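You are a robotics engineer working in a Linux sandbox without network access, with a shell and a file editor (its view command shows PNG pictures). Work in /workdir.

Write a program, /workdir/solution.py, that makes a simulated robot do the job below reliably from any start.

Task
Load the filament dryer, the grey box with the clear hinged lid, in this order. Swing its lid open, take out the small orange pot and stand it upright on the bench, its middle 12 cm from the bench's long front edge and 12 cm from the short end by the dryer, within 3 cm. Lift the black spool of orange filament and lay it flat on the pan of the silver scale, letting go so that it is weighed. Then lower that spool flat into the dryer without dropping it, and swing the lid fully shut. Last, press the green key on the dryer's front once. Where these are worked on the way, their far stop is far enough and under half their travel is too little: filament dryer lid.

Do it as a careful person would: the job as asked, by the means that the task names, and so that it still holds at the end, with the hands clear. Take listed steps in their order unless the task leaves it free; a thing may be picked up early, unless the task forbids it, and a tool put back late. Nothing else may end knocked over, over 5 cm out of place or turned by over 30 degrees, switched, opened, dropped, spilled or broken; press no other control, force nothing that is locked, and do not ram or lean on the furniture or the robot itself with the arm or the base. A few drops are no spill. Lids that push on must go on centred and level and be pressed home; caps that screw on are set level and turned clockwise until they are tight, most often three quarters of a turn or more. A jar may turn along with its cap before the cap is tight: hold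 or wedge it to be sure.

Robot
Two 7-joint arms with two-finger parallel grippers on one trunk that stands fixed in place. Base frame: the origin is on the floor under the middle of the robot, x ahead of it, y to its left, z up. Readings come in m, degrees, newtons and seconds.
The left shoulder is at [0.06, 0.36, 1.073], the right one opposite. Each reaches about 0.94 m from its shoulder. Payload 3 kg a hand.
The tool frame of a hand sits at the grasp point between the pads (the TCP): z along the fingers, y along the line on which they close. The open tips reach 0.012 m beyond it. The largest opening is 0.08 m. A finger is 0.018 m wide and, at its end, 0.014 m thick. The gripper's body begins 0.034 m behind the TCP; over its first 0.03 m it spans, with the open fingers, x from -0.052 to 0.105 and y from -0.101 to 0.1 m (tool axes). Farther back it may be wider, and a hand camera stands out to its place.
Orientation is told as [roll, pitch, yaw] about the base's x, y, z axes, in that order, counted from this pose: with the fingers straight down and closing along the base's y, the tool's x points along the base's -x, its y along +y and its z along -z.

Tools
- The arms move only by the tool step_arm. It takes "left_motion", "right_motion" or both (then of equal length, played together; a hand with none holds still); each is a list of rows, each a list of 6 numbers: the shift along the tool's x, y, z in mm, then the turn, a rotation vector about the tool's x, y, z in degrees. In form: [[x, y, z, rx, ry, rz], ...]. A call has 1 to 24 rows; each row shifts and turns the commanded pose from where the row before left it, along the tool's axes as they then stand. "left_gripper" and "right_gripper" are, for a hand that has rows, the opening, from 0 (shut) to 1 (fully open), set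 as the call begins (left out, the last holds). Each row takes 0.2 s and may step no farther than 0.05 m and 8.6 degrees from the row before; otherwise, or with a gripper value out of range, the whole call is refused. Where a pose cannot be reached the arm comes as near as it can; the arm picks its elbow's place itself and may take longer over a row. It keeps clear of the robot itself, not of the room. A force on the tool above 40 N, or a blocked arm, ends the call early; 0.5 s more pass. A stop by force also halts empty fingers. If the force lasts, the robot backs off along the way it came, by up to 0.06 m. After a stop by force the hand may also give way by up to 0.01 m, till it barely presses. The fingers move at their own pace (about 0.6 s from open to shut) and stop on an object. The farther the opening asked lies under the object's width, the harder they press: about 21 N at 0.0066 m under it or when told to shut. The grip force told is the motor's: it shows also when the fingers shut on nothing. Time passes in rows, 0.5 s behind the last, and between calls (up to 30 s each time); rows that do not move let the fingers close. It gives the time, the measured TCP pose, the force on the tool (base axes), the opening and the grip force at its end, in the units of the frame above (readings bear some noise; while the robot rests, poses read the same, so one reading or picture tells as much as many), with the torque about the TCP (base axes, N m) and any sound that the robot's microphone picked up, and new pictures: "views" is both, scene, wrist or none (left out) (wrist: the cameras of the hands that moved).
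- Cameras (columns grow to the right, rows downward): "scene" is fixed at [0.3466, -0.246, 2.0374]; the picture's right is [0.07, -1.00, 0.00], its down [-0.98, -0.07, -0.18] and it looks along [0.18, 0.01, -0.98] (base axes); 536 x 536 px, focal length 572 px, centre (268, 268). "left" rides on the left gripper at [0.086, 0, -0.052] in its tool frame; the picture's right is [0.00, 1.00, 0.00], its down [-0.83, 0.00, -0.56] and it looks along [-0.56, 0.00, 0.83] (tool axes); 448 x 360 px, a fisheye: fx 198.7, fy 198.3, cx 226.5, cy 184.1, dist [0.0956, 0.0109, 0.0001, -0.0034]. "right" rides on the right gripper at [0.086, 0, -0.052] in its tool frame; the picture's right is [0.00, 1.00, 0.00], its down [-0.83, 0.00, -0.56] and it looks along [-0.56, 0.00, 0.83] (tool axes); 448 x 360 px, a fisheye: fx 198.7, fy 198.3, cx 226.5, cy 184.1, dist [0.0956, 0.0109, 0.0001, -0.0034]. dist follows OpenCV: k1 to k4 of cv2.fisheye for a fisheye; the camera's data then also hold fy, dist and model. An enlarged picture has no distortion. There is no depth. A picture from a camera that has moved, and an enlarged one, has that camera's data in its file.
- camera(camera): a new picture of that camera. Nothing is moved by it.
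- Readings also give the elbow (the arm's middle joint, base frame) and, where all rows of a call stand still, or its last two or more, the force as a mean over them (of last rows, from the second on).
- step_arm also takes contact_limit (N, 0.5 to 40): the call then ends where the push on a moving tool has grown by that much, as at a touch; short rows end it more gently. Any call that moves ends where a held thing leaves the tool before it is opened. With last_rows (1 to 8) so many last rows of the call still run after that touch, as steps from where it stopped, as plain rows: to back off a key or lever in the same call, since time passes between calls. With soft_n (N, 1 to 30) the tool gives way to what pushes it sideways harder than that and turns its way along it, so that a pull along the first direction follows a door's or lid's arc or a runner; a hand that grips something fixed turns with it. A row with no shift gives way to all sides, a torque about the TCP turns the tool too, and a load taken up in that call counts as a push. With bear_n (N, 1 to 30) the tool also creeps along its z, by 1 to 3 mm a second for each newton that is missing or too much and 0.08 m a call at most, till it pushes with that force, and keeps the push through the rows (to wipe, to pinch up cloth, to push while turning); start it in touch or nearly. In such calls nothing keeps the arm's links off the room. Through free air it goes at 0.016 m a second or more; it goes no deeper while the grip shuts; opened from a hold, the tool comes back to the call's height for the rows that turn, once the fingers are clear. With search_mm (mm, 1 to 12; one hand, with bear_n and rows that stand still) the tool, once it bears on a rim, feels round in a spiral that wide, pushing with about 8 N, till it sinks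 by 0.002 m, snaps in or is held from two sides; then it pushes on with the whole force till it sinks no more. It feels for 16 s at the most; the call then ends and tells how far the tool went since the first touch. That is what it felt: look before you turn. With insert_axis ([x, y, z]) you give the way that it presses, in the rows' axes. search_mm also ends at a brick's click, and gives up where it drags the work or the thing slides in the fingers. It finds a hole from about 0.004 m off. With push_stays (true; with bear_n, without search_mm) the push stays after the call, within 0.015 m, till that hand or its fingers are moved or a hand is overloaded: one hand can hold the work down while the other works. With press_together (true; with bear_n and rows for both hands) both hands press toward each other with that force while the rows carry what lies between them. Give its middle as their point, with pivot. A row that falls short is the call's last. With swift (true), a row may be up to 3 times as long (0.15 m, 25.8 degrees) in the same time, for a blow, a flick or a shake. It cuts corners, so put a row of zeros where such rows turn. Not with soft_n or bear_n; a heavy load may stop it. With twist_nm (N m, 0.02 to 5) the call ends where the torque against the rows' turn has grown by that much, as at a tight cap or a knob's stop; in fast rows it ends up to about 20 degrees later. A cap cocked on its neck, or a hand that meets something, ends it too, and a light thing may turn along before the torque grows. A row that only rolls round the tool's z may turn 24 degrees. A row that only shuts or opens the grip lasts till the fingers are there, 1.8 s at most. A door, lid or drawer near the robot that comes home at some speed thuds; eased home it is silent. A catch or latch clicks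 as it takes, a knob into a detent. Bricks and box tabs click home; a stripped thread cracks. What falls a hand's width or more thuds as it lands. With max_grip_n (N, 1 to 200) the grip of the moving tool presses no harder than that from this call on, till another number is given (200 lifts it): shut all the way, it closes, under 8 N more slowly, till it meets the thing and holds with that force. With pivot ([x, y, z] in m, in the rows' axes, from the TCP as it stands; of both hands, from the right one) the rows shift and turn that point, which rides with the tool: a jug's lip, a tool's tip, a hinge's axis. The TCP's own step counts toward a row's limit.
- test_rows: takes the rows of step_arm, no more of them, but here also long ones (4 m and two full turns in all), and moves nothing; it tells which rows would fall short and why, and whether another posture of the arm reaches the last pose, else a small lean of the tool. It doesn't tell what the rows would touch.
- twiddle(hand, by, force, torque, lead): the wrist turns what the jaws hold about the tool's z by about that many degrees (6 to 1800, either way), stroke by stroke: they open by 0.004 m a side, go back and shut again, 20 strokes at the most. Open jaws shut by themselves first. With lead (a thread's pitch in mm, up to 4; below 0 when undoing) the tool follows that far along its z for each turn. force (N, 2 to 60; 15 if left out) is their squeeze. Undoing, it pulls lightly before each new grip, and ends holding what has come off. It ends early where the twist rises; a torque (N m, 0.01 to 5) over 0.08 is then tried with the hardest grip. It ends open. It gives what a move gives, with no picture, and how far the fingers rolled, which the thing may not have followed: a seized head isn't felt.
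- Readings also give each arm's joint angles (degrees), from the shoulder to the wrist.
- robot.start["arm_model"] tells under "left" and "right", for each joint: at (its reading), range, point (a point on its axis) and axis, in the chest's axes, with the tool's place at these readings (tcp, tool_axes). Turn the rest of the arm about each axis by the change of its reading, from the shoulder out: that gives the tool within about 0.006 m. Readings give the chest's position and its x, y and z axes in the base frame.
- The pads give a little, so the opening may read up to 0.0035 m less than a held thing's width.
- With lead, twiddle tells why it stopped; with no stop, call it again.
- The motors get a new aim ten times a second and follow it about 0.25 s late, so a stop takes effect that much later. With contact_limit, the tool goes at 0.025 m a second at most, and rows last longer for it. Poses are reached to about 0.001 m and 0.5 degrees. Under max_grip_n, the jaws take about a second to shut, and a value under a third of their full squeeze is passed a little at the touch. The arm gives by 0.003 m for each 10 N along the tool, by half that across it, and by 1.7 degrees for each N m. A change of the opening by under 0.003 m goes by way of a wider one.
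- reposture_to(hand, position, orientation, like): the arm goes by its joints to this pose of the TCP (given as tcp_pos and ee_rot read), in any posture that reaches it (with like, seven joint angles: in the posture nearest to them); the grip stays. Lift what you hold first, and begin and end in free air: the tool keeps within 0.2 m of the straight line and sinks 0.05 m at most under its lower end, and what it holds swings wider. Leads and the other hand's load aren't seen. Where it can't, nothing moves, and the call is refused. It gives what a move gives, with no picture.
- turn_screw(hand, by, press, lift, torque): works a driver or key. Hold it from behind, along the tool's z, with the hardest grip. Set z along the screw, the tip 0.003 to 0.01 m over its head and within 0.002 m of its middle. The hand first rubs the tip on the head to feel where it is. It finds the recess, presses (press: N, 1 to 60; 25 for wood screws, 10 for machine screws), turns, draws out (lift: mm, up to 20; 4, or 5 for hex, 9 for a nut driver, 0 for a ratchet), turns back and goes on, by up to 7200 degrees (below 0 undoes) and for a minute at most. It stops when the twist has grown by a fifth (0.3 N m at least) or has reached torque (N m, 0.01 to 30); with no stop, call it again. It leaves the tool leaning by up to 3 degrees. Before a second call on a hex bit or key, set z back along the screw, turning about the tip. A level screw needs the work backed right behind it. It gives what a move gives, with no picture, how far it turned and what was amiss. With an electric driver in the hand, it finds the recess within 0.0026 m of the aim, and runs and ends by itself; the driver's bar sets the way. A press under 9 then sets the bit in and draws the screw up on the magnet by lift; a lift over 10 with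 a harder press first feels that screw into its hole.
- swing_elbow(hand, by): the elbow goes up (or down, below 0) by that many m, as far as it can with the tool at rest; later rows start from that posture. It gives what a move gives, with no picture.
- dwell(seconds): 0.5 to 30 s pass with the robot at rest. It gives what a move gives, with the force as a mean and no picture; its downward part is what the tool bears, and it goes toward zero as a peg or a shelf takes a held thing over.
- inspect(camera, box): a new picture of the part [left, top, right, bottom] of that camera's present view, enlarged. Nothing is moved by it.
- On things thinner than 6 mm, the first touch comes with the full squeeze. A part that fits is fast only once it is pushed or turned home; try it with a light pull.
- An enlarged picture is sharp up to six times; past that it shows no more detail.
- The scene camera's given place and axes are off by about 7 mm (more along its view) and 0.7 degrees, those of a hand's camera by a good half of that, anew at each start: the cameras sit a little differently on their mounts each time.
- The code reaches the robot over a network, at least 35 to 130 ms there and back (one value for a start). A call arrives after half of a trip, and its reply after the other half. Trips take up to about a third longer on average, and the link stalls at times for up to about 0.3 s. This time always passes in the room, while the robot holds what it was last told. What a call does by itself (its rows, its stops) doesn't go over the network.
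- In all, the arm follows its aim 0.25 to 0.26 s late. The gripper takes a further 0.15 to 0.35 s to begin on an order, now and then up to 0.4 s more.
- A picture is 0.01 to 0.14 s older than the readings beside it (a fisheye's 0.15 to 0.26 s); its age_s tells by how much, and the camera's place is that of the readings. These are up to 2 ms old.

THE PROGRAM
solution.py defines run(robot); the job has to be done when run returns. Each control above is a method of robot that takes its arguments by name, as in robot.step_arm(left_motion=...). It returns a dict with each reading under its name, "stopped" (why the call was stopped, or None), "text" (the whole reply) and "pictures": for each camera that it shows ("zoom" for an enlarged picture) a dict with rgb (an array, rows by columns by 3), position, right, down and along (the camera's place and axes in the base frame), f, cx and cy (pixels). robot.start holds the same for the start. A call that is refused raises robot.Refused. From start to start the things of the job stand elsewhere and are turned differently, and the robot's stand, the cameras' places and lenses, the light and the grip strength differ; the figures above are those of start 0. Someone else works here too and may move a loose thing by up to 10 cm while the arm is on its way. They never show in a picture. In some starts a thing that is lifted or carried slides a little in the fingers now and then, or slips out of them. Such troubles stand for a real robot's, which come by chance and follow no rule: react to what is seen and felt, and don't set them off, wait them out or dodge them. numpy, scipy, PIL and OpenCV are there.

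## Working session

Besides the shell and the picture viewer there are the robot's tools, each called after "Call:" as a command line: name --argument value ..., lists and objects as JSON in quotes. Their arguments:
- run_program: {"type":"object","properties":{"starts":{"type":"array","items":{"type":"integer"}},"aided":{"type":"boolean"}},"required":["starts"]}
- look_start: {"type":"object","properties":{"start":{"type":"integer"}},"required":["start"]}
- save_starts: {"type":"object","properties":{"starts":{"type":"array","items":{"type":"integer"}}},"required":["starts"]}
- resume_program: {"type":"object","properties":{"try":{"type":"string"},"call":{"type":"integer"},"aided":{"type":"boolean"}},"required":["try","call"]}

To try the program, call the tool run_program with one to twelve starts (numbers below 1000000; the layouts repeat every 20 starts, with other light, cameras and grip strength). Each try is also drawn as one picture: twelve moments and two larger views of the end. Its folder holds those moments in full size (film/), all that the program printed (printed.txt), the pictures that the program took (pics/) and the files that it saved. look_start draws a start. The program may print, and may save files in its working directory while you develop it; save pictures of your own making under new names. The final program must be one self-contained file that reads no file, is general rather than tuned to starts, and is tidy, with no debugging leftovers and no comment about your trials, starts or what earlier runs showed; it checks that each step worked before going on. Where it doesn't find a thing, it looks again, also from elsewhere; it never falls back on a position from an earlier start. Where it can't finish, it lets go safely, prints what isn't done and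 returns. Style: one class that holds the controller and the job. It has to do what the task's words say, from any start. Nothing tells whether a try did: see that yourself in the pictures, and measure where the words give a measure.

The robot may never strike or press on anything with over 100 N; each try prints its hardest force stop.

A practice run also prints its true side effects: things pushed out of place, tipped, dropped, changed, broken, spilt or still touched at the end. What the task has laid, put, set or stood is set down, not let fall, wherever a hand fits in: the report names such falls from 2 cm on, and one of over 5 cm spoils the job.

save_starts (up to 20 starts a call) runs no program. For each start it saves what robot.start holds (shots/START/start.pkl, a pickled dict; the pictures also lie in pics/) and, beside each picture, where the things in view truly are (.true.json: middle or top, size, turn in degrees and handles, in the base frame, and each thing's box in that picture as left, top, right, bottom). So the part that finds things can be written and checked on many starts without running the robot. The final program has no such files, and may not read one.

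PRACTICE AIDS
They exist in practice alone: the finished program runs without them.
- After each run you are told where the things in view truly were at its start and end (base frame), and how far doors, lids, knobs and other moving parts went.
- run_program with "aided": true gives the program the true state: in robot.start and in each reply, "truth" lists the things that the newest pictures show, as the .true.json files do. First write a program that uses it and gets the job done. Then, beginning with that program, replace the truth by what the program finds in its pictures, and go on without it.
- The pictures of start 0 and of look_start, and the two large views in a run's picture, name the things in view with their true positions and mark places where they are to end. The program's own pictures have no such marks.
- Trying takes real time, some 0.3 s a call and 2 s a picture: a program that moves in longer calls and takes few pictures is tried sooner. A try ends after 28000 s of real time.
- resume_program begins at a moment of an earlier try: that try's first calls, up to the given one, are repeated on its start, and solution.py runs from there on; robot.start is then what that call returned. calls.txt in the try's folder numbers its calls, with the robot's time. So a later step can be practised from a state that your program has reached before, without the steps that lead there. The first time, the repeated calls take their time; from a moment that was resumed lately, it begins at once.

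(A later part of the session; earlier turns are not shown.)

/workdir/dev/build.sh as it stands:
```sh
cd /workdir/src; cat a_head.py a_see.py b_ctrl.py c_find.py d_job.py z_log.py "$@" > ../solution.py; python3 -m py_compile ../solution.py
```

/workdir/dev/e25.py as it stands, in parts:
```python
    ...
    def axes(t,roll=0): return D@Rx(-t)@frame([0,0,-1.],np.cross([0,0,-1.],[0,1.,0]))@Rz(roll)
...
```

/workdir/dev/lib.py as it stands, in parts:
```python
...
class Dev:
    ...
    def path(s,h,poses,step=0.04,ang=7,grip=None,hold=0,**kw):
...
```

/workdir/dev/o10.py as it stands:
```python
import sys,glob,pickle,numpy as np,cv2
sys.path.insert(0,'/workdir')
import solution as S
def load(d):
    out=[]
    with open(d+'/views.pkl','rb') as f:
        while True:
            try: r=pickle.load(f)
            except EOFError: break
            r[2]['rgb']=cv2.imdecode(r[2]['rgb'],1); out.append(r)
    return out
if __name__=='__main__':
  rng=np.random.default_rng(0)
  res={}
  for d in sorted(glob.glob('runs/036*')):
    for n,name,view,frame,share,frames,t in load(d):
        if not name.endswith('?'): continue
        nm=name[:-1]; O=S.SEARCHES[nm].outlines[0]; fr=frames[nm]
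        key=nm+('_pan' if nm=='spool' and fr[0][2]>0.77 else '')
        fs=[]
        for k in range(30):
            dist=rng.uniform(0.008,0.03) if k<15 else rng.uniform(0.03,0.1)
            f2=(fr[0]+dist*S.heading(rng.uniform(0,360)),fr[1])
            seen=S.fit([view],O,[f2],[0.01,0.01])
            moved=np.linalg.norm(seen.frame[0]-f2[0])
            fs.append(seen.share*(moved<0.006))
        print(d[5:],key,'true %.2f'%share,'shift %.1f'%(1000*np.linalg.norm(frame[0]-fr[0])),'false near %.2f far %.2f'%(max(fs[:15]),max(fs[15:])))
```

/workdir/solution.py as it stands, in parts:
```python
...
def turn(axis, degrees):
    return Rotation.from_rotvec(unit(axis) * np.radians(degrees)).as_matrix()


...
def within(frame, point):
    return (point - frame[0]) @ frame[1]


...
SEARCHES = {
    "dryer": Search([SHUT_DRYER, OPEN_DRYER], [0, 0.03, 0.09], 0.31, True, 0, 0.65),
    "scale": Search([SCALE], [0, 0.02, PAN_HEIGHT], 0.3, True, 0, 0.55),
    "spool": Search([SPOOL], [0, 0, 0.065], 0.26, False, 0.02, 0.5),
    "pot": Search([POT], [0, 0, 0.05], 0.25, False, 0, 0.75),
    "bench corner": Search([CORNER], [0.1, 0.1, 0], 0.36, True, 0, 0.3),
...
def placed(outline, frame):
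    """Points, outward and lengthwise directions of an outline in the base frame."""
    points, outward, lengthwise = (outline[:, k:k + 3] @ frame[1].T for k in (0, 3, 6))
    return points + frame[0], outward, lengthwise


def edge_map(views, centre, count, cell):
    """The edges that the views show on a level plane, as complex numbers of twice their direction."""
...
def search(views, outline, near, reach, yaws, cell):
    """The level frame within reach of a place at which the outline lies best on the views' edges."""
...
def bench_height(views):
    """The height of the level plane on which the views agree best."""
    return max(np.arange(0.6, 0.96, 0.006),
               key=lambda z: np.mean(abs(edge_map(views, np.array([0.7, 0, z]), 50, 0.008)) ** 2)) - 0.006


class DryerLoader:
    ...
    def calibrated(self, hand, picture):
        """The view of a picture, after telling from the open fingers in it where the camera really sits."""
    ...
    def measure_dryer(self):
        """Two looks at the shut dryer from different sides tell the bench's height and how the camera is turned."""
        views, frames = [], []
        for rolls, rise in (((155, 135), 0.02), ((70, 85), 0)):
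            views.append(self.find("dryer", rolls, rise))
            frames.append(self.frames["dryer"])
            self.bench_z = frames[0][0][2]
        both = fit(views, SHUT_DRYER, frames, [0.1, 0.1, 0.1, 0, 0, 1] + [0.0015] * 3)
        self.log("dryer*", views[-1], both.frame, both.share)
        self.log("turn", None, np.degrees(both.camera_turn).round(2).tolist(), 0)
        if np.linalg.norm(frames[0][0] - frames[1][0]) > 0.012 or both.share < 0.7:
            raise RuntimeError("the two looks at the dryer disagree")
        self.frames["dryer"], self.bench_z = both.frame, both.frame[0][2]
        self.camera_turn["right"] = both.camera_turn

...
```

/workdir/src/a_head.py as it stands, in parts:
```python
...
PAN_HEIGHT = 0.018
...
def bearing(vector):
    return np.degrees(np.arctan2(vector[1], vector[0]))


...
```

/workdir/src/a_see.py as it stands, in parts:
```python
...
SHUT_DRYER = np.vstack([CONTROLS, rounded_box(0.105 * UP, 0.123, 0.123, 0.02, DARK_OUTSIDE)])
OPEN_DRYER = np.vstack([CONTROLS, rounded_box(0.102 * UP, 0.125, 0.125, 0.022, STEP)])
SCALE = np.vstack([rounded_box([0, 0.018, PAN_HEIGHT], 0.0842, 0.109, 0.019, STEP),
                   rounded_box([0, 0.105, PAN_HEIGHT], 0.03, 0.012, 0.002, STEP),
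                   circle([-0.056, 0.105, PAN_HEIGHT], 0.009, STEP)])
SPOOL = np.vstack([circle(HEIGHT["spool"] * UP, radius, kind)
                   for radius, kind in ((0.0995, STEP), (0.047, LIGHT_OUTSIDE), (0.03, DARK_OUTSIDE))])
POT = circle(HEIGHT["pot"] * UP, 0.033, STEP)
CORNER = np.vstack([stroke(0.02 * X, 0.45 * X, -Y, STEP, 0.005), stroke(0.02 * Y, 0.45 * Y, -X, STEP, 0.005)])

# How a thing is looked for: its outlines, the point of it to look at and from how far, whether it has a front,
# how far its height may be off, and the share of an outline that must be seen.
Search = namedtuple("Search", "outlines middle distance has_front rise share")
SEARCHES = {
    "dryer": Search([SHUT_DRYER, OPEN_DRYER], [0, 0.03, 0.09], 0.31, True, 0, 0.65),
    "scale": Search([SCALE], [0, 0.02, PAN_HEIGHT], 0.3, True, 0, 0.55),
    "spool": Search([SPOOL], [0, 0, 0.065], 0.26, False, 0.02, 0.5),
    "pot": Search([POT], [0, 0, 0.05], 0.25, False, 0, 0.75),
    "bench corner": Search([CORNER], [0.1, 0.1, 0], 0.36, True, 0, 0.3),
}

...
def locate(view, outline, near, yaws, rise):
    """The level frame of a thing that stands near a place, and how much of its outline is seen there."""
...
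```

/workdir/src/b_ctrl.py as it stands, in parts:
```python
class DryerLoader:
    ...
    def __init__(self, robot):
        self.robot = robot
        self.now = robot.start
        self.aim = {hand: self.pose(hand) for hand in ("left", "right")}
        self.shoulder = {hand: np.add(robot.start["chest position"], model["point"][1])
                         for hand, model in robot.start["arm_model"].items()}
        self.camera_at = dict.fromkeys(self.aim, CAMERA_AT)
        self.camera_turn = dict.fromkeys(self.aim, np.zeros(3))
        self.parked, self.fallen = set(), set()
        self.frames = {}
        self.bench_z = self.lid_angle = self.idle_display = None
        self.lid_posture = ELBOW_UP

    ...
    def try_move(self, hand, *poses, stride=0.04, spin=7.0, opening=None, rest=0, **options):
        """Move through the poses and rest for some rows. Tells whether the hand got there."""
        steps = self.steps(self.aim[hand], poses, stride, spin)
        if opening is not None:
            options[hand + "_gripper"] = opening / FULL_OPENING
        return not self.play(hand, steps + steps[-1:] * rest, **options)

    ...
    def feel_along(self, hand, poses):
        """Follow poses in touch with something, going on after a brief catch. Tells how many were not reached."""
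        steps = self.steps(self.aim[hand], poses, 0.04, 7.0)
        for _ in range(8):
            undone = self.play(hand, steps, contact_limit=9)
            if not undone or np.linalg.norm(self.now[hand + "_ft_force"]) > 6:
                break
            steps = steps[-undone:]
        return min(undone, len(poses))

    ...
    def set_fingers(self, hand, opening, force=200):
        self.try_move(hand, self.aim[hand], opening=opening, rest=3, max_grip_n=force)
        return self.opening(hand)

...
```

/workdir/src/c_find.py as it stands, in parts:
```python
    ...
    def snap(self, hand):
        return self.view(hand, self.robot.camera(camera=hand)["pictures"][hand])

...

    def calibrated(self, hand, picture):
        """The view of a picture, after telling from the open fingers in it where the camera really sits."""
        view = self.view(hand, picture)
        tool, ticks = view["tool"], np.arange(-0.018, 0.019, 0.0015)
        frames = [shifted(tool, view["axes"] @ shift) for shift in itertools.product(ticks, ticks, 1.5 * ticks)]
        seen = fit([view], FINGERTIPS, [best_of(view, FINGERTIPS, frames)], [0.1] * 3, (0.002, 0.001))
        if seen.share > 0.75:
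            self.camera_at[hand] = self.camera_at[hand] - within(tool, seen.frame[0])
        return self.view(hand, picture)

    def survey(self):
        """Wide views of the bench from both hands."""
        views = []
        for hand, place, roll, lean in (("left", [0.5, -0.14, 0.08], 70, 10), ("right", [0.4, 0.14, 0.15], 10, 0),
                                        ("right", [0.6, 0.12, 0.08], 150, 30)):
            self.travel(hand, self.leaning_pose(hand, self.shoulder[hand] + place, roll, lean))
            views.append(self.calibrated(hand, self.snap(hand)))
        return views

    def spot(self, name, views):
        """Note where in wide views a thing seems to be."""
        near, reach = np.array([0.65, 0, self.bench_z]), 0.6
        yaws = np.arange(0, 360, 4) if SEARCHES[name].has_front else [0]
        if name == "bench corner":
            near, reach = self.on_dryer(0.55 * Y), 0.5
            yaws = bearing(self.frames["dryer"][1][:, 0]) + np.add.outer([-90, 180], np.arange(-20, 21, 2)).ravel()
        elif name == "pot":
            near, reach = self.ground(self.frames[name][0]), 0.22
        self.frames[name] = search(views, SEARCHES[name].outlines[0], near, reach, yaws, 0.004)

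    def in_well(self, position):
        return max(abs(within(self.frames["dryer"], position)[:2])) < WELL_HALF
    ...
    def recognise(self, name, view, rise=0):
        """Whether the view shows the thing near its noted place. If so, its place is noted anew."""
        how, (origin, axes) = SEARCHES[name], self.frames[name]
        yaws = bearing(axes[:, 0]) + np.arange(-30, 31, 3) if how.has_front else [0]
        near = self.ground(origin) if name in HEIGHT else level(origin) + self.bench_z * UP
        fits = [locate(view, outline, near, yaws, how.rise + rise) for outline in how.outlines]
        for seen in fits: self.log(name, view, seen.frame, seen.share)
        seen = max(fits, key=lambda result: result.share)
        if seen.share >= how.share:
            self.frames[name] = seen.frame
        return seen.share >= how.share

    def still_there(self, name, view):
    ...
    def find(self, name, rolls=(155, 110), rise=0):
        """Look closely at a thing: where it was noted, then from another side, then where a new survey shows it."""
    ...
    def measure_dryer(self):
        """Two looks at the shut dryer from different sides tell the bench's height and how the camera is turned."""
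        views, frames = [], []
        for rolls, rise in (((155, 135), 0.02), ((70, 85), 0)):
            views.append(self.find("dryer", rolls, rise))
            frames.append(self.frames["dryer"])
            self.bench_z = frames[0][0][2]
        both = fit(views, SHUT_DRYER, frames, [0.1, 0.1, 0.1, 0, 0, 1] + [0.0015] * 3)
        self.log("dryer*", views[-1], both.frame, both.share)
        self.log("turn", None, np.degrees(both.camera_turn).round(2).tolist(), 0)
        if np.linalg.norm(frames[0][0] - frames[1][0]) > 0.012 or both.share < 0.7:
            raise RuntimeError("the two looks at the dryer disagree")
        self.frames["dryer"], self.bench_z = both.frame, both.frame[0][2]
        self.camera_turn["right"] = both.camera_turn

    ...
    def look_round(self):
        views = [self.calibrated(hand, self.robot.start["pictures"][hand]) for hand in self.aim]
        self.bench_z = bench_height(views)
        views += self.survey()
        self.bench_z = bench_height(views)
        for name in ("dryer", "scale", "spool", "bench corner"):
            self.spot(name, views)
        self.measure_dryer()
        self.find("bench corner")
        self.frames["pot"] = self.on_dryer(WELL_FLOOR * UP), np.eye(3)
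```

```bash
cd /workdir; cat > dev/o20.py <<'E'
import sys,glob,json,pickle,numpy as np,cv2,re,os
sys.path.insert(0,'/workdir')
import solution as S
from o10 import load
r=load('runs/053_start105')
v=[x[2] for x in r if x[1]=='lid'][0]
CAM=v['tool'][1].T@np.column_stack([v[a] for a in ('right','down','along')])
def pic(f):
    j=json.load(open(f[:-4]+'.json')); j={k:(np.array(x) if isinstance(x,list) and k!='dist' else x) for k,x in j.items()}
    j['rgb']=cv2.imread(f)[:,:,::-1].copy(); return j
class Fake(S.DryerLoader):
    def __init__(s):
        s.camera_at=dict.fromkeys(('left','right'),S.CAMERA_AT); s.camera_turn=dict.fromkeys(('left','right'),np.zeros(3)); s.frames={}
    def pose(s,h): return s.tool
    def log(s,*a): pass
    def take(s,f):
        p=pic(f); ax=np.column_stack([p[a] for a in ('right','down','along')])@CAM.T
        s.tool=(p['position']-ax@S.CAMERA_AT,ax)
        return s.calibrated('left' if 'left' in f else 'right',p)
def wide(d):
    fs=[f for f in sorted(glob.glob(d+'/pics/*.png')) if 'scene' not in f][:5]
    k=Fake(); return k,[k.take(f) for f in fs]
def scores(views,outline,near,reach,yaws,cell):
    def pair(field): return np.dstack([field.real, field.imag]).astype("f")
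    half, span = int(np.hypot(*outline[:, :2].T).max() / cell) + 1, int(reach / cell)
    heights = outline[:, 2].round(3)
    maps = {z: pair(S.edge_map(views, near + z * S.UP, half + span, cell)) for z in np.unique(heights)}
    results = []
    for yaw in yaws:
        points, outward, _ = S.placed(outline, (half * cell, S.turn(S.UP, yaw)))
        sc = 0
        for z, edges in maps.items():
            pattern, chosen = np.zeros((2 * half + 1,) * 2, complex), heights == z
            columns, rows = np.round(points[chosen, :2].T / cell).astype(int)
            np.add.at(pattern, (rows, columns), (outward[chosen] @ [1, 1j, 0]) ** 2)
            sc = sc + cv2.matchTemplate(edges, pair(pattern), cv2.TM_CCORR)
        _, score, _, (column, row) = cv2.minMaxLoc(sc)
        results.append((score/len(outline), near[0]+(column - span)*cell, near[1]+(row - span)*cell, yaw))
    return results
if __name__=='__main__':
  out={}
  for d in sorted(glob.glob('runs/036*')+glob.glob('runs/050*')+glob.glob('runs/052*')+glob.glob('runs/044*')):
    k,views=wide(d); z=S.bench_height(views); out[d]=(views,z)
    line=f"{d[5:]:13s} z {z:.3f}"
    for name in ('dryer','scale'):
        res=scores(views,S.SEARCHES[name].outlines[0],np.array([0.65,0,z]),0.6,np.arange(0,360,4),0.004)
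        b=max(res); line+=f" | {name} {b[1]:.3f} {b[2]:.3f} {b[3]:3d} "+' '.join('%.2f'%max(x[0] for x in res if abs((x[3]-q+180)%360-180)<30) for q in (45,135,225,315))
    print(line,flush=True)
  pickle.dump(out,open('/tmp/wide.pkl','wb'))
E
cd dev; ln -sfn ../runs runs; time python3 o20.py
```

```text
036_start14   z 0.762 | dryer 0.902 -0.440  44 0.43 0.38 0.33 0.38 | scale 0.818 -0.044  44 0.62 0.26 0.54 0.24
036_start21   z 0.756 | dryer 0.906 -0.440  44 0.46 0.44 0.36 0.42 | scale 0.818 -0.040  44 0.61 0.26 0.55 0.28
036_start22   z 0.762 | dryer 0.902 -0.436  44 0.46 0.41 0.36 0.40 | scale 0.818 -0.044  44 0.64 0.28 0.56 0.25
036_start24   z 0.762 | dryer 0.866 -0.472  44 0.45 0.37 0.34 0.41 | scale 0.782 -0.076  44 0.60 0.25 0.52 0.24
036_start26   z 0.762 | dryer 0.902 -0.436  44 0.47 0.43 0.37 0.42 | scale 0.818 -0.044  44 0.58 0.24 0.53 0.25
036_start27   z 0.762 | dryer 0.902 -0.440  44 0.46 0.40 0.33 0.38 | scale 0.818 -0.044  44 0.57 0.25 0.52 0.24
036_start28   z 0.762 | dryer 0.906 -0.440  44 0.44 0.39 0.33 0.39 | scale 0.818 -0.044  44 0.59 0.26 0.53 0.24
036_start30   z 0.762 | dryer 0.902 -0.436  44 0.44 0.40 0.34 0.37 | scale 0.818 -0.040  44 0.64 0.28 0.56 0.26
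036_start31   z 0.768 | dryer 0.862 -0.464 316 0.41 0.37 0.34 0.42 | scale 0.778 -0.080  44 0.53 0.23 0.49 0.23
036_start32   z 0.762 | dryer 0.902 -0.436  44 0.45 0.41 0.33 0.37 | scale 0.814 -0.044  44 0.60 0.26 0.55 0.25
044_start0    z 0.594 | dryer 0.702 -0.288 224 0.15 0.15 0.21 0.12 | scale 1.074 -0.592 136 0.16 0.18 0.15 0.15
044_start1    z 0.594 | dryer 0.734 -0.248 224 0.15 0.15 0.22 0.13 | scale 1.250 -0.412 136 0.15 0.19 0.15 0.18
044_start10   z 0.594 | dryer 0.734 -0.252 224 0.17 0.17 0.22 0.14 | scale 1.098 -0.580 316 0.16 0.20 0.15 0.20
044_start11   z 0.594 | dryer 0.666 -0.324 224 0.15 0.15 0.20 0.10 | scale 0.858 -0.524 316 0.12 0.17 0.13 0.17
044_start2    z 0.606 | dryer 0.730 -0.252 224 0.19 0.17 0.20 0.13 | scale 1.230 -0.400 140 0.14 0.17 0.13 0.16
044_start4    z 0.594 | dryer 0.722 -0.284 224 0.17 0.17 0.21 0.13 | scale 1.098 -0.592 132 0.15 0.16 0.15 0.15
044_start5    z 0.612 | dryer 0.670 -0.304 228 0.16 0.15 0.22 0.13 | scale 1.234 -0.404 136 0.15 0.18 0.15 0.17
044_start6    z 0.756 | dryer 0.902 -0.436  44 0.49 0.40 0.41 0.45 | scale 0.818 -0.040  44 0.61 0.28 0.54 0.28
044_start7    z 0.594 | dryer 0.734 -0.252 224 0.16 0.15 0.21 0.12 | scale 0.950 -0.432 132 0.14 0.18 0.13 0.17
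044_start9    z 0.600 | dryer 0.726 -0.328 224 0.15 0.15 0.22 0.12 | scale 0.902 -0.540 136 0.14 0.16 0.14 0.16
050_start40   z 0.768 | dryer 0.870 -0.472  44 0.45 0.38 0.38 0.44 | scale 0.782 -0.076  44 0.63 0.25 0.56 0.25
050_start43   z 0.756 | dryer 0.906 -0.440  44 0.46 0.39 0.32 0.37 | scale 0.818 -0.040  44 0.61 0.26 0.52 0.25
050_start45   z 0.762 | dryer 0.906 -0.436  44 0.44 0.40 0.34 0.39 | scale 0.818 -0.040  44 0.61 0.26 0.53 0.25
050_start52   z 0.762 | dryer 0.902 -0.440  44 0.44 0.39 0.33 0.38 | scale 0.818 -0.044  44 0.56 0.24 0.52 0.22
050_start53   z 0.762 | dryer 0.902 -0.436  44 0.46 0.41 0.33 0.38 | scale 0.814 -0.040  44 0.59 0.26 0.53 0.25
050_start55   z 0.768 | dryer 0.862 -0.464 316 0.41 0.37 0.35 0.42 | scale 0.782 -0.080  44 0.59 0.24 0.54 0.23
050_start56   z 0.762 | dryer 0.902 -0.436  44 0.45 0.41 0.33 0.38 | scale 0.818 -0.044  44 0.63 0.26 0.55 0.25
050_start57   z 0.762 | dryer 0.902 -0.440  44 0.46 0.42 0.35 0.38 | scale 0.818 -0.044  44 0.60 0.25 0.54 0.24
050_start58   z 0.768 | dryer 0.902 -0.440  44 0.41 0.38 0.32 0.36 | scale 0.814 -0.044  44 0.50 0.22 0.47 0.22
050_start59   z 0.762 | dryer 0.906 -0.436  44 0.45 0.41 0.35 0.41 | scale 0.818 -0.044  44 0.59 0.25 0.53 0.24
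052_start100  z 0.768 | dryer 0.862 -0.472  44 0.42 0.33 0.31 0.39 | scale 0.778 -0.080  44 0.61 0.25 0.55 0.23
052_start101  z 0.762 | dryer 0.894 -0.436 312 0.32 0.31 0.27 0.32 | scale 0.814 -0.044  44 0.41 0.21 0.38 0.20
052_start102  z 0.768 | dryer 0.902 -0.440  44 0.39 0.36 0.30 0.33 | scale 0.814 -0.040  44 0.51 0.23 0.47 0.23
052_start103  z 0.762 | dryer 0.902 -0.436  44 0.47 0.41 0.34 0.40 | scale 0.814 -0.040  44 0.60 0.25 0.53 0.24
052_start104  z 0.774 | dryer 0.862 -0.468  44 0.42 0.33 0.34 0.39 | scale 0.778 -0.076  44 0.54 0.23 0.50 0.22
052_start105  z 0.762 | dryer 0.902 -0.436  44 0.45 0.42 0.34 0.40 | scale 0.818 -0.040  44 0.62 0.26 0.55 0.24
052_start106  z 0.774 | dryer 0.898 -0.436  44 0.39 0.38 0.34 0.37 | scale 0.814 -0.044  44 0.51 0.24 0.47 0.23
052_start107  z 0.762 | dryer 0.902 -0.436  44 0.43 0.37 0.33 0.38 | scale 0.818 -0.040  44 0.60 0.25 0.53 0.27
052_start108  z 0.768 | dryer 0.898 -0.436  44 0.43 0.36 0.32 0.37 | scale 0.814 -0.040  44 0.57 0.24 0.52 0.23
052_start109  z 0.768 | dryer 0.898 -0.504  44 0.40 0.34 0.28 0.34 | scale 0.814 -0.112  44 0.55 0.24 0.51 0.23
real	4m44.459s
user	4m37.143s
sys	0m16.072s
```

```bash
cd /workdir/dev; cat > o21.py <<'E'
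import sys,glob,time,numpy as np
from o10 import *
for d in sorted(glob.glob('runs/050*')+glob.glob('runs/053*'))[int(sys.argv[1])::2]:
    seen=set(); cnt={}
    for n,name,view,frame,share,frames,t in load(d):
        if name=='dryer*': print(d[5:],'both %.2f'%share)
        if name not in('dryer','scale') or n in seen: continue
        seen.add(n); cnt[name]=cnt.get(name,0)+1
        if cnt[name]>(4 if '101' in d else 2): continue
        how=S.SEARCHES[name]; o=frames[name][0].copy(); o[2]=0.765
        out=[]; t0=time.time()
        for q in (45,135,225,315):
            out.append([S.locate(view,O,o,q+np.arange(-30,31,3),0.02 if name=='dryer' else 0).share for O in how.outlines])
        print(d[5:],n,name,' | '.join(' '.join('%.2f'%x for x in r) for r in out),'%.0fs'%(time.time()-t0),flush=True)
E
(OMP_NUM_THREADS=1 timeout 560 python3 o21.py 0 > /tmp/a.txt &  OMP_NUM_THREADS=1 timeout 560 python3 o21.py 1 > /tmp/b.txt; wait); cat /tmp/a.txt /tmp/b.txt
```

```text
050_start40 11 dryer 0.91 0.78 | 0.70 0.76 | 0.69 0.68 | 0.66 0.63 7s
050_start40 13 dryer 0.87 0.84 | 0.72 0.76 | 0.65 0.77 | 0.63 0.69 8s
050_start40 both 0.93
050_start40 71 scale 0.55 | 0.38 | 0.41 | 0.35 0s
050_start45 10 dryer 0.93 0.81 | 0.70 0.75 | 0.64 0.69 | 0.66 0.69 8s
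050_start45 12 dryer 0.73 0.84 | 0.56 0.60 | 0.55 0.65 | 0.73 0.69 8s
050_start45 both 0.93
050_start45 65 scale 0.46 | 0.36 | 0.40 | 0.45 0s
050_start53 11 dryer 0.94 0.80 | 0.67 0.69 | 0.65 0.73 | 0.66 0.64 8s
050_start53 13 dryer 0.86 0.87 | 0.64 0.62 | 0.61 0.68 | 0.69 0.74 7s
050_start53 both 0.94
050_start53 67 scale 0.49 | 0.36 | 0.48 | 0.39 0s
050_start56 11 dryer 0.93 0.79 | 0.70 0.68 | 0.67 0.65 | 0.76 0.72 7s
050_start56 13 dryer 0.83 0.88 | 0.60 0.77 | 0.59 0.73 | 0.74 0.77 7s
050_start56 both 0.92
050_start56 69 scale 0.53 | 0.36 | 0.38 | 0.40 0s
050_start58 12 dryer 0.93 0.80 | 0.64 0.79 | 0.69 0.68 | 0.62 0.70 7s
050_start58 14 dryer 0.87 0.90 | 0.64 0.69 | 0.62 0.74 | 0.76 0.75 7s
050_start58 both 0.93
050_start58 67 scale 0.50 | 0.36 | 0.39 | 0.42 0s
053_start101 11 dryer 0.91 0.88 | 0.70 0.66 | 0.69 0.67 | 0.62 0.60 7s
053_start101 13 dryer 0.94 0.80 | 0.69 0.82 | 0.69 0.67 | 0.66 0.72 8s
053_start101 15 dryer 0.84 0.74 | 0.64 0.63 | 0.62 0.68 | 0.62 0.63 7s
053_start101 17 dryer 0.94 0.83 | 0.66 0.63 | 0.64 0.72 | 0.62 0.62 7s
050_start43 11 dryer 0.93 0.79 | 0.64 0.70 | 0.64 0.62 | 0.66 0.65 7s
050_start43 13 dryer 0.92 0.77 | 0.64 0.76 | 0.63 0.71 | 0.71 0.76 7s
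050_start43 both 0.93
050_start43 69 scale 0.53 | 0.36 | 0.42 | 0.37 0s
050_start52 10 dryer 0.96 0.87 | 0.70 0.70 | 0.64 0.67 | 0.71 0.74 8s
050_start52 12 dryer 0.84 0.88 | 0.62 0.69 | 0.61 0.75 | 0.75 0.74 8s
050_start52 both 0.95
050_start52 66 scale 0.51 | 0.36 | 0.41 | 0.47 0s
050_start55 10 dryer 0.92 0.80 | 0.69 0.76 | 0.67 0.72 | 0.65 0.64 8s
050_start55 12 dryer 0.86 0.89 | 0.63 0.77 | 0.77 0.75 | 0.64 0.71 7s
050_start55 both 0.92
050_start55 64 scale 0.51 | 0.37 | 0.31 | 0.34 0s
050_start57 11 dryer 0.93 0.85 | 0.66 0.69 | 0.63 0.71 | 0.68 0.74 7s
050_start57 13 dryer 0.84 0.86 | 0.65 0.69 | 0.63 0.74 | 0.76 0.74 7s
050_start57 both 0.92
050_start57 65 scale 0.53 | 0.35 | 0.40 | 0.47 0s
050_start59 10 dryer 0.92 0.76 | 0.69 0.69 | 0.63 0.62 | 0.76 0.74 7s
050_start59 12 dryer 0.87 0.86 | 0.61 0.69 | 0.59 0.62 | 0.72 0.75 7s
050_start59 both 0.92
050_start59 62 scale 0.48 | 0.35 | 0.39 | 0.45 0s
053_start105 10 dryer 0.92 0.85 | 0.67 0.76 | 0.62 0.70 | 0.64 0.72 7s
053_start105 12 dryer 0.92 0.87 | 0.65 0.67 | 0.63 0.71 | 0.74 0.74 7s
053_start105 both 0.93
053_start105 66 scale 0.52 | 0.36 | 0.42 | 0.42 0s
```

```bash
cd /workdir/dev; cat > o22.py <<'E'
import sys,glob,time,numpy as np
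from o10 import *
for d in sorted(glob.glob('runs/050*')+glob.glob('runs/053*')+glob.glob('runs/036*')):
    for n,name,view,frame,share,frames,t in load(d):
        if name!='scale': continue
        how=S.SEARCHES[name]; o=frame[0]
        out=[S.locate(view,how.outlines[0],o,q+np.arange(-30,31,3),0) for q in (45,135,225,315)]
        print(d[5:],n,name,'%.2f :'%share,' '.join('%.2f'%r.share for r in out),'flip off %.0f'%(1000*np.linalg.norm(out[2].frame[0]-o)),flush=True)
E
python3 o22.py; grep -h '# bench corner' runs/050*/log.txt runs/036*/log.txt | awk '{print $NF}' | tr '\n' ' '; echo;  grep -h '# dryer\*' runs/0[345]*/log.txt | awk '{print $NF}' | sort | uniq -c | tr '\n' ' '
```

```text
036_start14 69 scale 0.94 : 0.94 0.39 0.78 0.50 flip off 36
036_start21 66 scale 0.92 : 0.92 0.38 0.79 0.47 flip off 36
036_start22 68 scale 0.92 : 0.92 0.39 0.78 0.41 flip off 36
036_start24 71 scale 0.89 : 0.89 0.40 0.78 0.40 flip off 36
036_start26 72 scale 0.85 : 0.85 0.39 0.77 0.44 flip off 36
036_start27 66 scale 0.89 : 0.89 0.38 0.76 0.40 flip off 36
036_start28 70 scale 0.90 : 0.90 0.38 0.78 0.46 flip off 36
036_start30 66 scale 0.93 : 0.93 0.39 0.78 0.40 flip off 36
036_start31 66 scale 0.91 : 0.91 0.39 0.78 0.43 flip off 36
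036_start32 72 scale 0.88 : 0.88 0.36 0.78 0.43 flip off 36
050_start40 71 scale 0.89 : 0.89 0.40 0.78 0.41 flip off 36
050_start43 69 scale 0.91 : 0.91 0.39 0.78 0.28 flip off 36
050_start45 65 scale 0.88 : 0.88 0.38 0.78 0.45 flip off 36
050_start52 66 scale 0.92 : 0.92 0.39 0.78 0.41 flip off 36
050_start53 67 scale 0.93 : 0.93 0.39 0.78 0.48 flip off 36
050_start55 64 scale 0.87 : 0.87 0.40 0.78 0.41 flip off 36
050_start56 69 scale 0.91 : 0.91 0.38 0.78 0.40 flip off 36
050_start57 65 scale 0.89 : 0.89 0.38 0.78 0.31 flip off 36
050_start58 67 scale 0.88 : 0.88 0.39 0.78 0.45 flip off 36
050_start59 62 scale 0.88 : 0.88 0.39 0.78 0.32 flip off 36
053_start105 66 scale 0.88 : 0.88 0.38 0.78 0.40 flip off 36
0.75 0.72 0.76 0.78 0.78 0.62 0.71 0.71 0.77 0.75 0.78 0.79 0.70 0.76 0.75 0.69 0.77 0.71 0.76 0.70 
      1 0.60       1 0.74       2 0.82       2 0.88       1 0.89       1 0.90      10 0.92       8 0.93       9 0.94       4 0.95       9 0.96       4 0.97 
```

```bash
cd /workdir; grep '# dryer\*' runs/0[345]*/log.txt | awk '$NF<0.91' | cut -c1-150
python3 - <<'E'
import re
def sub(f,a,b):
    s=open('src/'+f).read(); assert s.count(a)==1,(f,a,s.count(a)); open('src/'+f,'w').write(s.replace(a,b))
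sub('a_head.py','''# How a thing is looked for: its outlines, the point of it to look at and from how far, whether it has a front,
# how far its height may be off, and the share of an outline that must be seen.
Search = namedtuple("Search", "outlines middle distance has_front rise share")
SEARCHES = {
    "dryer": Search([SHUT_DRYER, OPEN_DRYER], [0, 0.03, 0.09], 0.31, True, 0, 0.65),
    "scale": Search([SCALE], [0, 0.02, PAN_HEIGHT], 0.3, True, 0, 0.55),
    "spool": Search([SPOOL], [0, 0, 0.065], 0.26, False, 0.02, 0.5),
    "pot": Search([POT], [0, 0, 0.05], 0.25, False, 0, 0.75),
    "bench corner": Search([CORNER], [0.1, 0.1, 0], 0.36, True, 0, 0.3),
}''','''# How a thing is looked for: its outlines, the point of it to look at and from how far, how many of its sides
# look like its front from afar (none if it is round), how far its height may be off, and the share of an
# outline that must be seen.
Search = namedtuple("Search", "outlines middle distance fronts rise share")
SEARCHES = {
    "dryer": Search([SHUT_DRYER, OPEN_DRYER], [0, 0.03, 0.09], 0.31, 4, 0, 0.65),
    "scale": Search([SCALE], [0, 0.02, PAN_HEIGHT], 0.3, 2, 0, 0.55),
    "spool": Search([SPOOL], [0, 0, 0.065], 0.26, 0, 0.02, 0.5),
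    "pot": Search([POT], [0, 0, 0.05], 0.25, 0, 0, 0.75),
    "bench corner": Search([CORNER], [0.1, 0.1, 0], 0.36, 1, 0, 0.3),
}''')
sub('b_ctrl.py','self.parked, self.fallen = set(), set()','self.parked, self.fallen, self.glimpsed = set(), set(), set()')
sub('b_ctrl.py','''            if not undone or np.linalg.norm(self.now[hand + "_ft_force"]) > 6:''','''            if not self.now["stopped"] or np.linalg.norm(self.now[hand + "_ft_force"]) > 6:''')
sub('b_ctrl.py','''        self.try_move(hand, self.aim[hand], opening=opening, rest=3, max_grip_n=force)
        return self.opening(hand)''','''        """Move the fingers till they have that opening or rest on something. Tells where they are then."""
        self.try_move(hand, self.aim[hand], opening=opening, rest=3, max_grip_n=force)
        for _ in range(10):
            if abs(self.opening(hand) - opening) < 0.001:
                break
            opening = self.opening(hand)
            self.now = self.robot.dwell(seconds=0.7)
        return self.opening(hand)''')
sub('c_find.py','if SEARCHES[name].has_front else [0]','if SEARCHES[name].fronts else [0]')
sub('c_find.py','''near, reach, yaws, 0.004)
''','''near, reach, yaws, 0.004)
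        self.glimpsed.add(name)
''')
sub('c_find.py','''        yaws = bearing(axes[:, 0]) + np.arange(-30, 31, 3) if how.has_front else [0]
''','''        sides = how.fronts if name in self.glimpsed else 1
        fronts = bearing(axes[:, 0]) + np.linspace(0, 360, sides, endpoint=False)
        choices = [front + np.arange(-30, 31, 3) for front in fronts] if how.fronts else [[0]]
''')
sub('c_find.py','for outline in how.outlines]','for outline in how.outlines for yaws in choices]')
sub('c_find.py','''            self.frames[name] = seen.frame
''','''            self.frames[name] = seen.frame
            self.glimpsed.discard(name)
''')
sub('c_find.py','both.share < 0.7:','both.share < 0.8:')
sub('c_find.py','''        views = [self.calibrated(hand, self.robot.start["pictures"][hand]) for hand in self.aim]
        self.bench_z = bench_height(views)
        views += self.survey()
        self.bench_z = bench_height(views)
        for name in ("dryer", "scale", "spool", "bench corner"):
            self.spot(name, views)
        self.measure_dryer()
        self.find("bench corner")
''','''        views = [self.calibrated(hand) for hand in self.aim]
        self.bench_z = self.bench_z or bench_height(views)
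        views += self.survey()
        self.bench_z = bench_height(views)
        self.spot("dryer", views)
        self.measure_dryer()
        for name in ("scale", "spool", "bench corner"):
            self.spot(name, views)
        self.find("bench corner")
''')
sub('c_find.py','''    def calibrated(self, hand, picture):
        """The view of a picture, after telling from the open fingers in it where the camera really sits."""
        view = self.view(hand, picture)
''','''    def calibrated(self, hand):
        """A new view, after telling from the open fingers in it where the camera really sits."""
        view = self.snap(hand)
''')
sub('c_find.py','''        return self.view(hand, picture)

    def survey''','''        return self.view(hand, view)

    def survey''')
sub('c_find.py','self.calibrated(hand, self.snap(hand))','self.calibrated(hand)')
E
bash dev/build.sh; sed -n 1,60p src/c_find.py
```

```text
runs/032_start0/log.txt:    # dryer* [0.8693, -0.4736, 0.7595] yaw 44.90 err [-0.7, 0.4, -0.5] tilt None share 0.82
runs/032_start0/log.txt:    # dryer* [0.8692, -0.4733, 0.7596] yaw 44.91 err [-0.8, 0.7, -0.4] tilt None share 0.82
runs/032_start0/log.txt:    # dryer* [0.8726, -0.4804, 0.7605] yaw 44.78 err [2.6, -6.4, 0.5] tilt None share 0.60
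runs/032_start0/log.txt:    # dryer* [0.8675, -0.4695, 0.7486] yaw 44.89 err [-2.5, 4.5, -11.4] tilt None share 0.74
runs/047_start2/log.txt:    # dryer* [0.905, -0.4379, 0.7602] yaw 44.90 err [0.0, 0.1, 0.2] tilt None share 0.89
runs/048_start2/log.txt:    # dryer* [0.9049, -0.4383, 0.7598] yaw 44.90 err [-0.1, -0.3, -0.2] tilt None share 0.88
runs/051_start17/log.txt:    # dryer* [0.9049, -0.4382, 0.7599] yaw 45.05 err [-0.1, -0.2, -0.1] tilt None share 0.90
runs/051_start2/log.txt:    # dryer* [0.905, -0.4381, 0.7599] yaw 44.90 err [0.0, -0.1, -0.1] tilt None share 0.88

    # ------------------------------------------------------------------ looking

    def view(self, hand, picture):
        tool = self.pose(hand)
        mend = Rotation.from_rotvec(tool[1] @ self.camera_turn[hand]).as_matrix()
        return {**picture, "tool": tool, "position": tool[0] + mend @ tool[1] @ self.camera_at[hand],
                "axes": mend @ np.column_stack([picture[axis] for axis in ("right", "down", "along")])}

    def snap(self, hand):
        return self.view(hand, self.robot.camera(camera=hand)["pictures"][hand])

    def zoom(self, hand):
        return self.view(hand, self.robot.inspect(camera=hand, box=ZOOM_BOX)["pictures"]["zoom"])

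    def calibrated(self, hand, picture):
        """The view of a picture, after telling from the open fingers in it where the camera really sits."""
        view = self.view(hand, picture)
        tool, ticks = view["tool"], np.arange(-0.018, 0.019, 0.0015)
        frames = [shifted(tool, view["axes"] @ shift) for shift in itertools.product(ticks, ticks, 1.5 * ticks)]
        seen = fit([view], FINGERTIPS, [best_of(view, FINGERTIPS, frames)], [0.1] * 3, (0.002, 0.001))
        if seen.share > 0.75:
            self.camera_at[hand] = self.camera_at[hand] - within(tool, seen.frame[0])
        return self.view(hand, picture)

    def survey(self):
        """Wide views of the bench from both hands."""
        views = []
        for hand, place, roll, lean in (("left", [0.5, -0.14, 0.08], 70, 10), ("right", [0.4, 0.14, 0.15], 10, 0),
                                        ("right", [0.6, 0.12, 0.08], 150, 30)):
            self.travel(hand, self.leaning_pose(hand, self.shoulder[hand] + place, roll, lean))
            views.append(self.calibrated(hand, self.snap(hand)))
        return views

    def spot(self, name, views):
        """Note where in wide views a thing seems to be."""
        near, reach = np.array([0.65, 0, self.bench_z]), 0.6
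        yaws = np.arange(0, 360, 4) if SEARCHES[name].has_front else [0]
        if name == "bench corner":
            near, reach = self.on_dryer(0.55 * Y), 0.5
            yaws = bearing(self.frames["dryer"][1][:, 0]) + np.add.outer([-90, 180], np.arange(-20, 21, 2)).ravel()
        elif name == "pot":
            near, reach = self.ground(self.frames[name][0]), 0.22
        self.frames[name] = search(views, SEARCHES[name].outlines[0], near, reach, yaws, 0.004)

    def in_well(self, position):
        return max(abs(within(self.frames["dryer"], position)[:2])) < WELL_HALF

    def ground(self, position):
        """The point of the well's floor, the scale's pan or the bench that lies under a position."""
        on_pan = (abs(within(self.frames["scale"], position)[:2]) < 0.09).all()
        return level(position) + UP * (self.bench_z + (WELL_FLOOR if self.in_well(position) else on_pan * PAN_HEIGHT))

    def recognise(self, name, view, rise=0):
        """Whether the view shows the thing near its noted place. If so, its place is noted anew."""
        how, (origin, axes) = SEARCHES[name], self.frames[name]
        yaws = bearing(axes[:, 0]) + np.arange(-30, 31, 3) if how.has_front else [0]
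        near = self.ground(origin) if name in HEIGHT else level(origin) + self.bench_z * UP
        fits = [locate(view, outline, near, yaws, how.rise + rise) for outline in how.outlines]
        for seen in fits: self.log(name, view, seen.frame, seen.share)Traceback (most recent call last):
  File "<stdin>", line 4, in <module>
  File "<stdin>", line 3, in sub
AssertionError: ('a_head.py', '# How a thing is looked for: its outlines, the point of it to look at and from how far, whether it has a front,\n# how far its height may be off, and the share of an outline that must be seen.\nSearch = namedtuple("Search", "outlines middle distance has_front rise share")\nSEARCHES = {\n    "dryer": Search([SHUT_DRYER, OPEN_DRYER], [0, 0.03, 0.09], 0.31, True, 0, 0.65),\n    "scale": Search([SCALE], [0, 0.02, PAN_HEIGHT], 0.3, True, 0, 0.55),\n    "spool": Search([SPOOL], [0, 0, 0.065], 0.26, False, 0.02, 0.5),\n    "pot": Search([POT], [0, 0, 0.05], 0.25, False, 0, 0.75),\n    "bench corner": Search([CORNER], [0.1, 0.1, 0], 0.36, True, 0, 0.3),\n}', 0)
```

```bash
cd /workdir; cat > dev/ed.py <<'E'
import glob
def sub(a,b):
    hits=[f for f in glob.glob('/workdir/src/[a-d]*.py') if a in open(f).read()]
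    assert len(hits)==1,(a,hits); s=open(hits[0]).read(); assert s.count(a)==1,(a,s.count(a))
    open(hits[0],'w').write(s.replace(a,b))
E
cd dev; python3 - <<'E'
from ed import sub
sub('''# How a thing is looked for: its outlines, the point of it to look at and from how far, whether it has a front,
# how far its height may be off, and the share of an outline that must be seen.
Search = namedtuple("Search", "outlines middle distance has_front rise share")
SEARCHES = {
    "dryer": Search([SHUT_DRYER, OPEN_DRYER], [0, 0.03, 0.09], 0.31, True, 0, 0.65),
    "scale": Search([SCALE], [0, 0.02, PAN_HEIGHT], 0.3, True, 0, 0.55),
    "spool": Search([SPOOL], [0, 0, 0.065], 0.26, False, 0.02, 0.5),
    "pot": Search([POT], [0, 0, 0.05], 0.25, False, 0, 0.75),
    "bench corner": Search([CORNER], [0.1, 0.1, 0], 0.36, True, 0, 0.3),
}''','''# How a thing is looked for: its outlines, the point of it to look at and from how far, how many of its sides
# look like its front from afar (none if it is round), how far its height may be off, and the share of an
# outline that must be seen.
Search = namedtuple("Search", "outlines middle distance fronts rise share")
SEARCHES = {
    "dryer": Search([SHUT_DRYER, OPEN_DRYER], [0, 0.03, 0.09], 0.31, 4, 0, 0.65),
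    "scale": Search([SCALE], [0, 0.02, PAN_HEIGHT], 0.3, 2, 0, 0.55),
    "spool": Search([SPOOL], [0, 0, 0.065], 0.26, 0, 0.02, 0.5),
    "pot": Search([POT], [0, 0, 0.05], 0.25, 0, 0, 0.75),
    "bench corner": Search([CORNER], [0.1, 0.1, 0], 0.36, 1, 0, 0.3),
}''')
sub('self.parked, self.fallen = set(), set()','self.parked, self.fallen, self.glimpsed = set(), set(), set()')
sub('''            if not undone or np.linalg.norm(self.now[hand + "_ft_force"]) > 6:''','''            if not self.now["stopped"] or np.linalg.norm(self.now[hand + "_ft_force"]) > 6:''')
sub('''        self.try_move(hand, self.aim[hand], opening=opening, rest=3, max_grip_n=force)
        return self.opening(hand)''','''        """Move the fingers till they have that opening or rest on something. Tells where they are then."""
        self.try_move(hand, self.aim[hand], opening=opening, rest=3, max_grip_n=force)
        for _ in range(10):
            if abs(self.opening(hand) - opening) < 0.001:
                break
            opening = self.opening(hand)
            self.now = self.robot.dwell(seconds=0.7)
        return self.opening(hand)''')
sub('if SEARCHES[name].has_front else [0]','if SEARCHES[name].fronts else [0]')
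sub('''near, reach, yaws, 0.004)
''','''near, reach, yaws, 0.004)
        self.glimpsed.add(name)
''')
sub('''        yaws = bearing(axes[:, 0]) + np.arange(-30, 31, 3) if how.has_front else [0]
''','''        sides = np.linspace(0, 360, how.fronts if name in self.glimpsed else 1, endpoint=False)
        choices = [bearing(axes[:, 0]) + side + np.arange(-30, 31, 3) for side in sides] if how.fronts else [[0]]
''')
sub('for outline in how.outlines]','for outline in how.outlines for yaws in choices]')
sub('''            self.frames[name] = seen.frame
''','''            self.frames[name] = seen.frame
            self.glimpsed.discard(name)
''')
sub('both.share < 0.7:','both.share < 0.8:')
sub('self.camera_turn["right"] = both.camera_turn','self.camera_turn["right"] = self.camera_turn["right"] + both.camera_turn')
sub('''        views = [self.calibrated(hand, self.robot.start["pictures"][hand]) for hand in self.aim]
        self.bench_z = bench_height(views)
        views += self.survey()
        self.bench_z = bench_height(views)
        for name in ("dryer", "scale", "spool", "bench corner"):
            self.spot(name, views)
        self.measure_dryer()
        self.find("bench corner")
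''','''        views = [self.calibrated(hand) for hand in self.aim]
        self.bench_z = bench_height(views)
        views += self.survey()
        self.bench_z = bench_height(views)
        self.spot("dryer", views)
        self.measure_dryer()
        for name in ("scale", "spool", "bench corner"):
            self.spot(name, views)
        self.find("bench corner")
''')
sub('''    def calibrated(self, hand, picture):
        """The view of a picture, after telling from the open fingers in it where the camera really sits."""
        view = self.view(hand, picture)
''','''    def calibrated(self, hand):
        """A new view, after telling from the open fingers in it where the camera really sits."""
        view = self.snap(hand)
''')
sub('''        return self.view(hand, picture)

    def survey''','''        return self.view(hand, view)

    def survey''')
sub('self.calibrated(hand, self.snap(hand))','self.calibrated(hand)')
E
cd ..; bash dev/build.sh; grep -n has_front solution.py; python3 - <<'E'
import sys; sys.path.insert(0,'/workdir/dev')
import pickle,numpy as np
import solution as S
W=pickle.load(open('/tmp/wide.pkl','rb'))
for d,(views,z) in W.items():
    if '044' in d: continue
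    print(d[5:], 'z %.3f'%z, [np.round((S.within(v['tool'],v['position'])-S.CAMERA_AT)*1000).astype(int).tolist() for v in views], 'spool',S.search(views,S.SPOOL,np.array([0.65,0,0.76]),0.6,[0],0.004)[0][:2].round(2))
E
```

```text
036_start14 z 0.762 [[0, 4, 1], [0, -5, -6], [0, 4, 1], [0, -5, -6], [0, -5, -6]] spool [0.75 0.34]
036_start21 z 0.756 [[2, -1, -3], [-2, -2, 2], [2, -1, -3], [-2, -3, 2], [-2, -2, 2]] spool [0.62 0.18]
036_start22 z 0.762 [[-2, 2, 3], [-1, 1, 4], [-2, 2, 3], [-1, 1, 4], [-1, 1, 4]] spool [0.63 0.22]
036_start24 z 0.762 [[-1, 2, -3], [-6, 2, 5], [-1, 2, -3], [1, 7, 1], [-6, 2, 5]] spool [0.6  0.16]
036_start26 z 0.762 [[2, -1, -9], [3, -4, -4], [2, -1, -9], [3, -4, -4], [3, -4, -4]] spool [0.58 0.16]
036_start27 z 0.762 [[2, -2, -9], [-8, 3, 5], [2, -2, -9], [-8, 3, 5], [-8, 3, 5]] spool [0.53 0.11]
036_start28 z 0.762 [[4, 2, -1], [6, 0, -9], [4, 2, -1], [13, 5, -14], [6, 0, -9]] spool [0.63 0.22]
036_start30 z 0.762 [[-5, 6, 1], [-4, 1, 3], [-5, 6, 1], [-4, 1, 3], [-4, 1, 3]] spool [0.68 0.2 ]
036_start31 z 0.768 [[-3, 0, 1], [5, 3, -5], [-3, 0, 1], [5, 3, -5], [5, 3, -5]] spool [0.56 0.17]
036_start32 z 0.762 [[3, -3, -5], [-5, 1, -3], [3, -3, -5], [-5, 1, -3], [-5, 1, -3]] spool [0.71 0.28]
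050_start40 z 0.768 [[-1, -2, 1], [4, 3, -7], [0, -2, 1], [4, 3, -7], [4, 4, -7]] spool [0.55 0.11]
050_start43 z 0.756 [[4, -4, -1], [-3, 4, 3], [4, -4, -1], [4, 9, -2], [-3, 4, 3]] spool [0.67 0.3 ]
050_start45 z 0.762 [[-1, 1, 4], [6, 1, -9], [0, 1, 4], [6, 1, -9], [6, 1, -9]] spool [0.71 0.28]
050_start52 z 0.762 [[2, 2, -1], [0, -3, 0], [2, 2, -1], [7, 2, -5], [0, -3, 0]] spool [0.71 0.28]
050_start53 z 0.762 [[3, -1, -3], [6, 0, -6], [3, -1, -3], [6, 0, -6], [6, 0, -6]] spool [0.6 0.2]
050_start55 z 0.768 [[-1, 4, 3], [5, 0, -6], [-1, 4, 3], [5, 0, -6], [5, 0, -6]] spool [0.6 0.2]
050_start56 z 0.762 [[0, 0, -4], [-3, 1, 1], [0, 0, -4], [-3, 1, 2], [-3, 1, 1]] spool [0.55 0.14]
050_start57 z 0.762 [[2, -2, -5], [0, 0, -4], [2, -2, -5], [0, 0, -4], [0, 1, -4]] spool [0.59 0.16]
050_start58 z 0.768 [[-4, -3, 6], [0, -1, -7], [-4, -2, 6], [7, 4, -12], [0, -1, -7]] spool [0.53 0.09]
050_start59 z 0.762 [[-1, -3, 2], [1, 0, -6], [-1, -3, 2], [1, 0, -6], [2, 0, -6]] spool [0.74 0.27]
052_start100 z 0.768 [[-1, -1, 1], [-7, -1, 6], [-1, -1, 1], [-7, -1, 5], [-7, -1, 5]] spool [0.54 0.11]
052_start101 z 0.762 [[-1, -1, -1], [-1, 3, -2], [-1, -1, -1], [27, 21, -19], [27, 21, -19]] spool [0.62 0.18]
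052_start102 z 0.768 [[1, -2, -5], [0, -4, -6], [1, -2, -5], [0, -5, -5], [0, -4, -6]] spool [0.63 0.22]
052_start103 z 0.762 [[3, -3, -6], [3, 2, -6], [3, -3, -6], [11, 7, -11], [3, 2, -6]] spool [0.67 0.3 ]
052_start104 z 0.774 [[3, 1, -6], [3, -4, -4], [3, 1, -6], [3, -4, -5], [3, -4, -4]] spool [0.6  0.16]
052_start105 z 0.762 [[-5, 2, 0], [2, 1, -3], [-5, 2, 0], [2, 1, -3], [2, 1, -3]] spool [0.71 0.28]
052_start106 z 0.774 [[2, -3, -2], [3, -1, -8], [2, -3, -2], [3, -1, -8], [3, -1, -8]] spool [0.59 0.16]
052_start107 z 0.762 [[2, 2, -6], [1, -1, 2], [2, 2, -6], [1, -2, 2], [1, -1, 2]] spool [0.53 0.11]
052_start108 z 0.768 [[-2, -2, 2], [-5, 4, 4], [-2, -2, 2], [2, 9, 0], [-5, 4, 4]] spool [0.64 0.22]
052_start109 z 0.768 [[-2, 1, 0], [-2, 5, 7], [-2, 1, 0], [-2, 5, 8], [-2, 5, 7]] spool [0.71 0.22]
```

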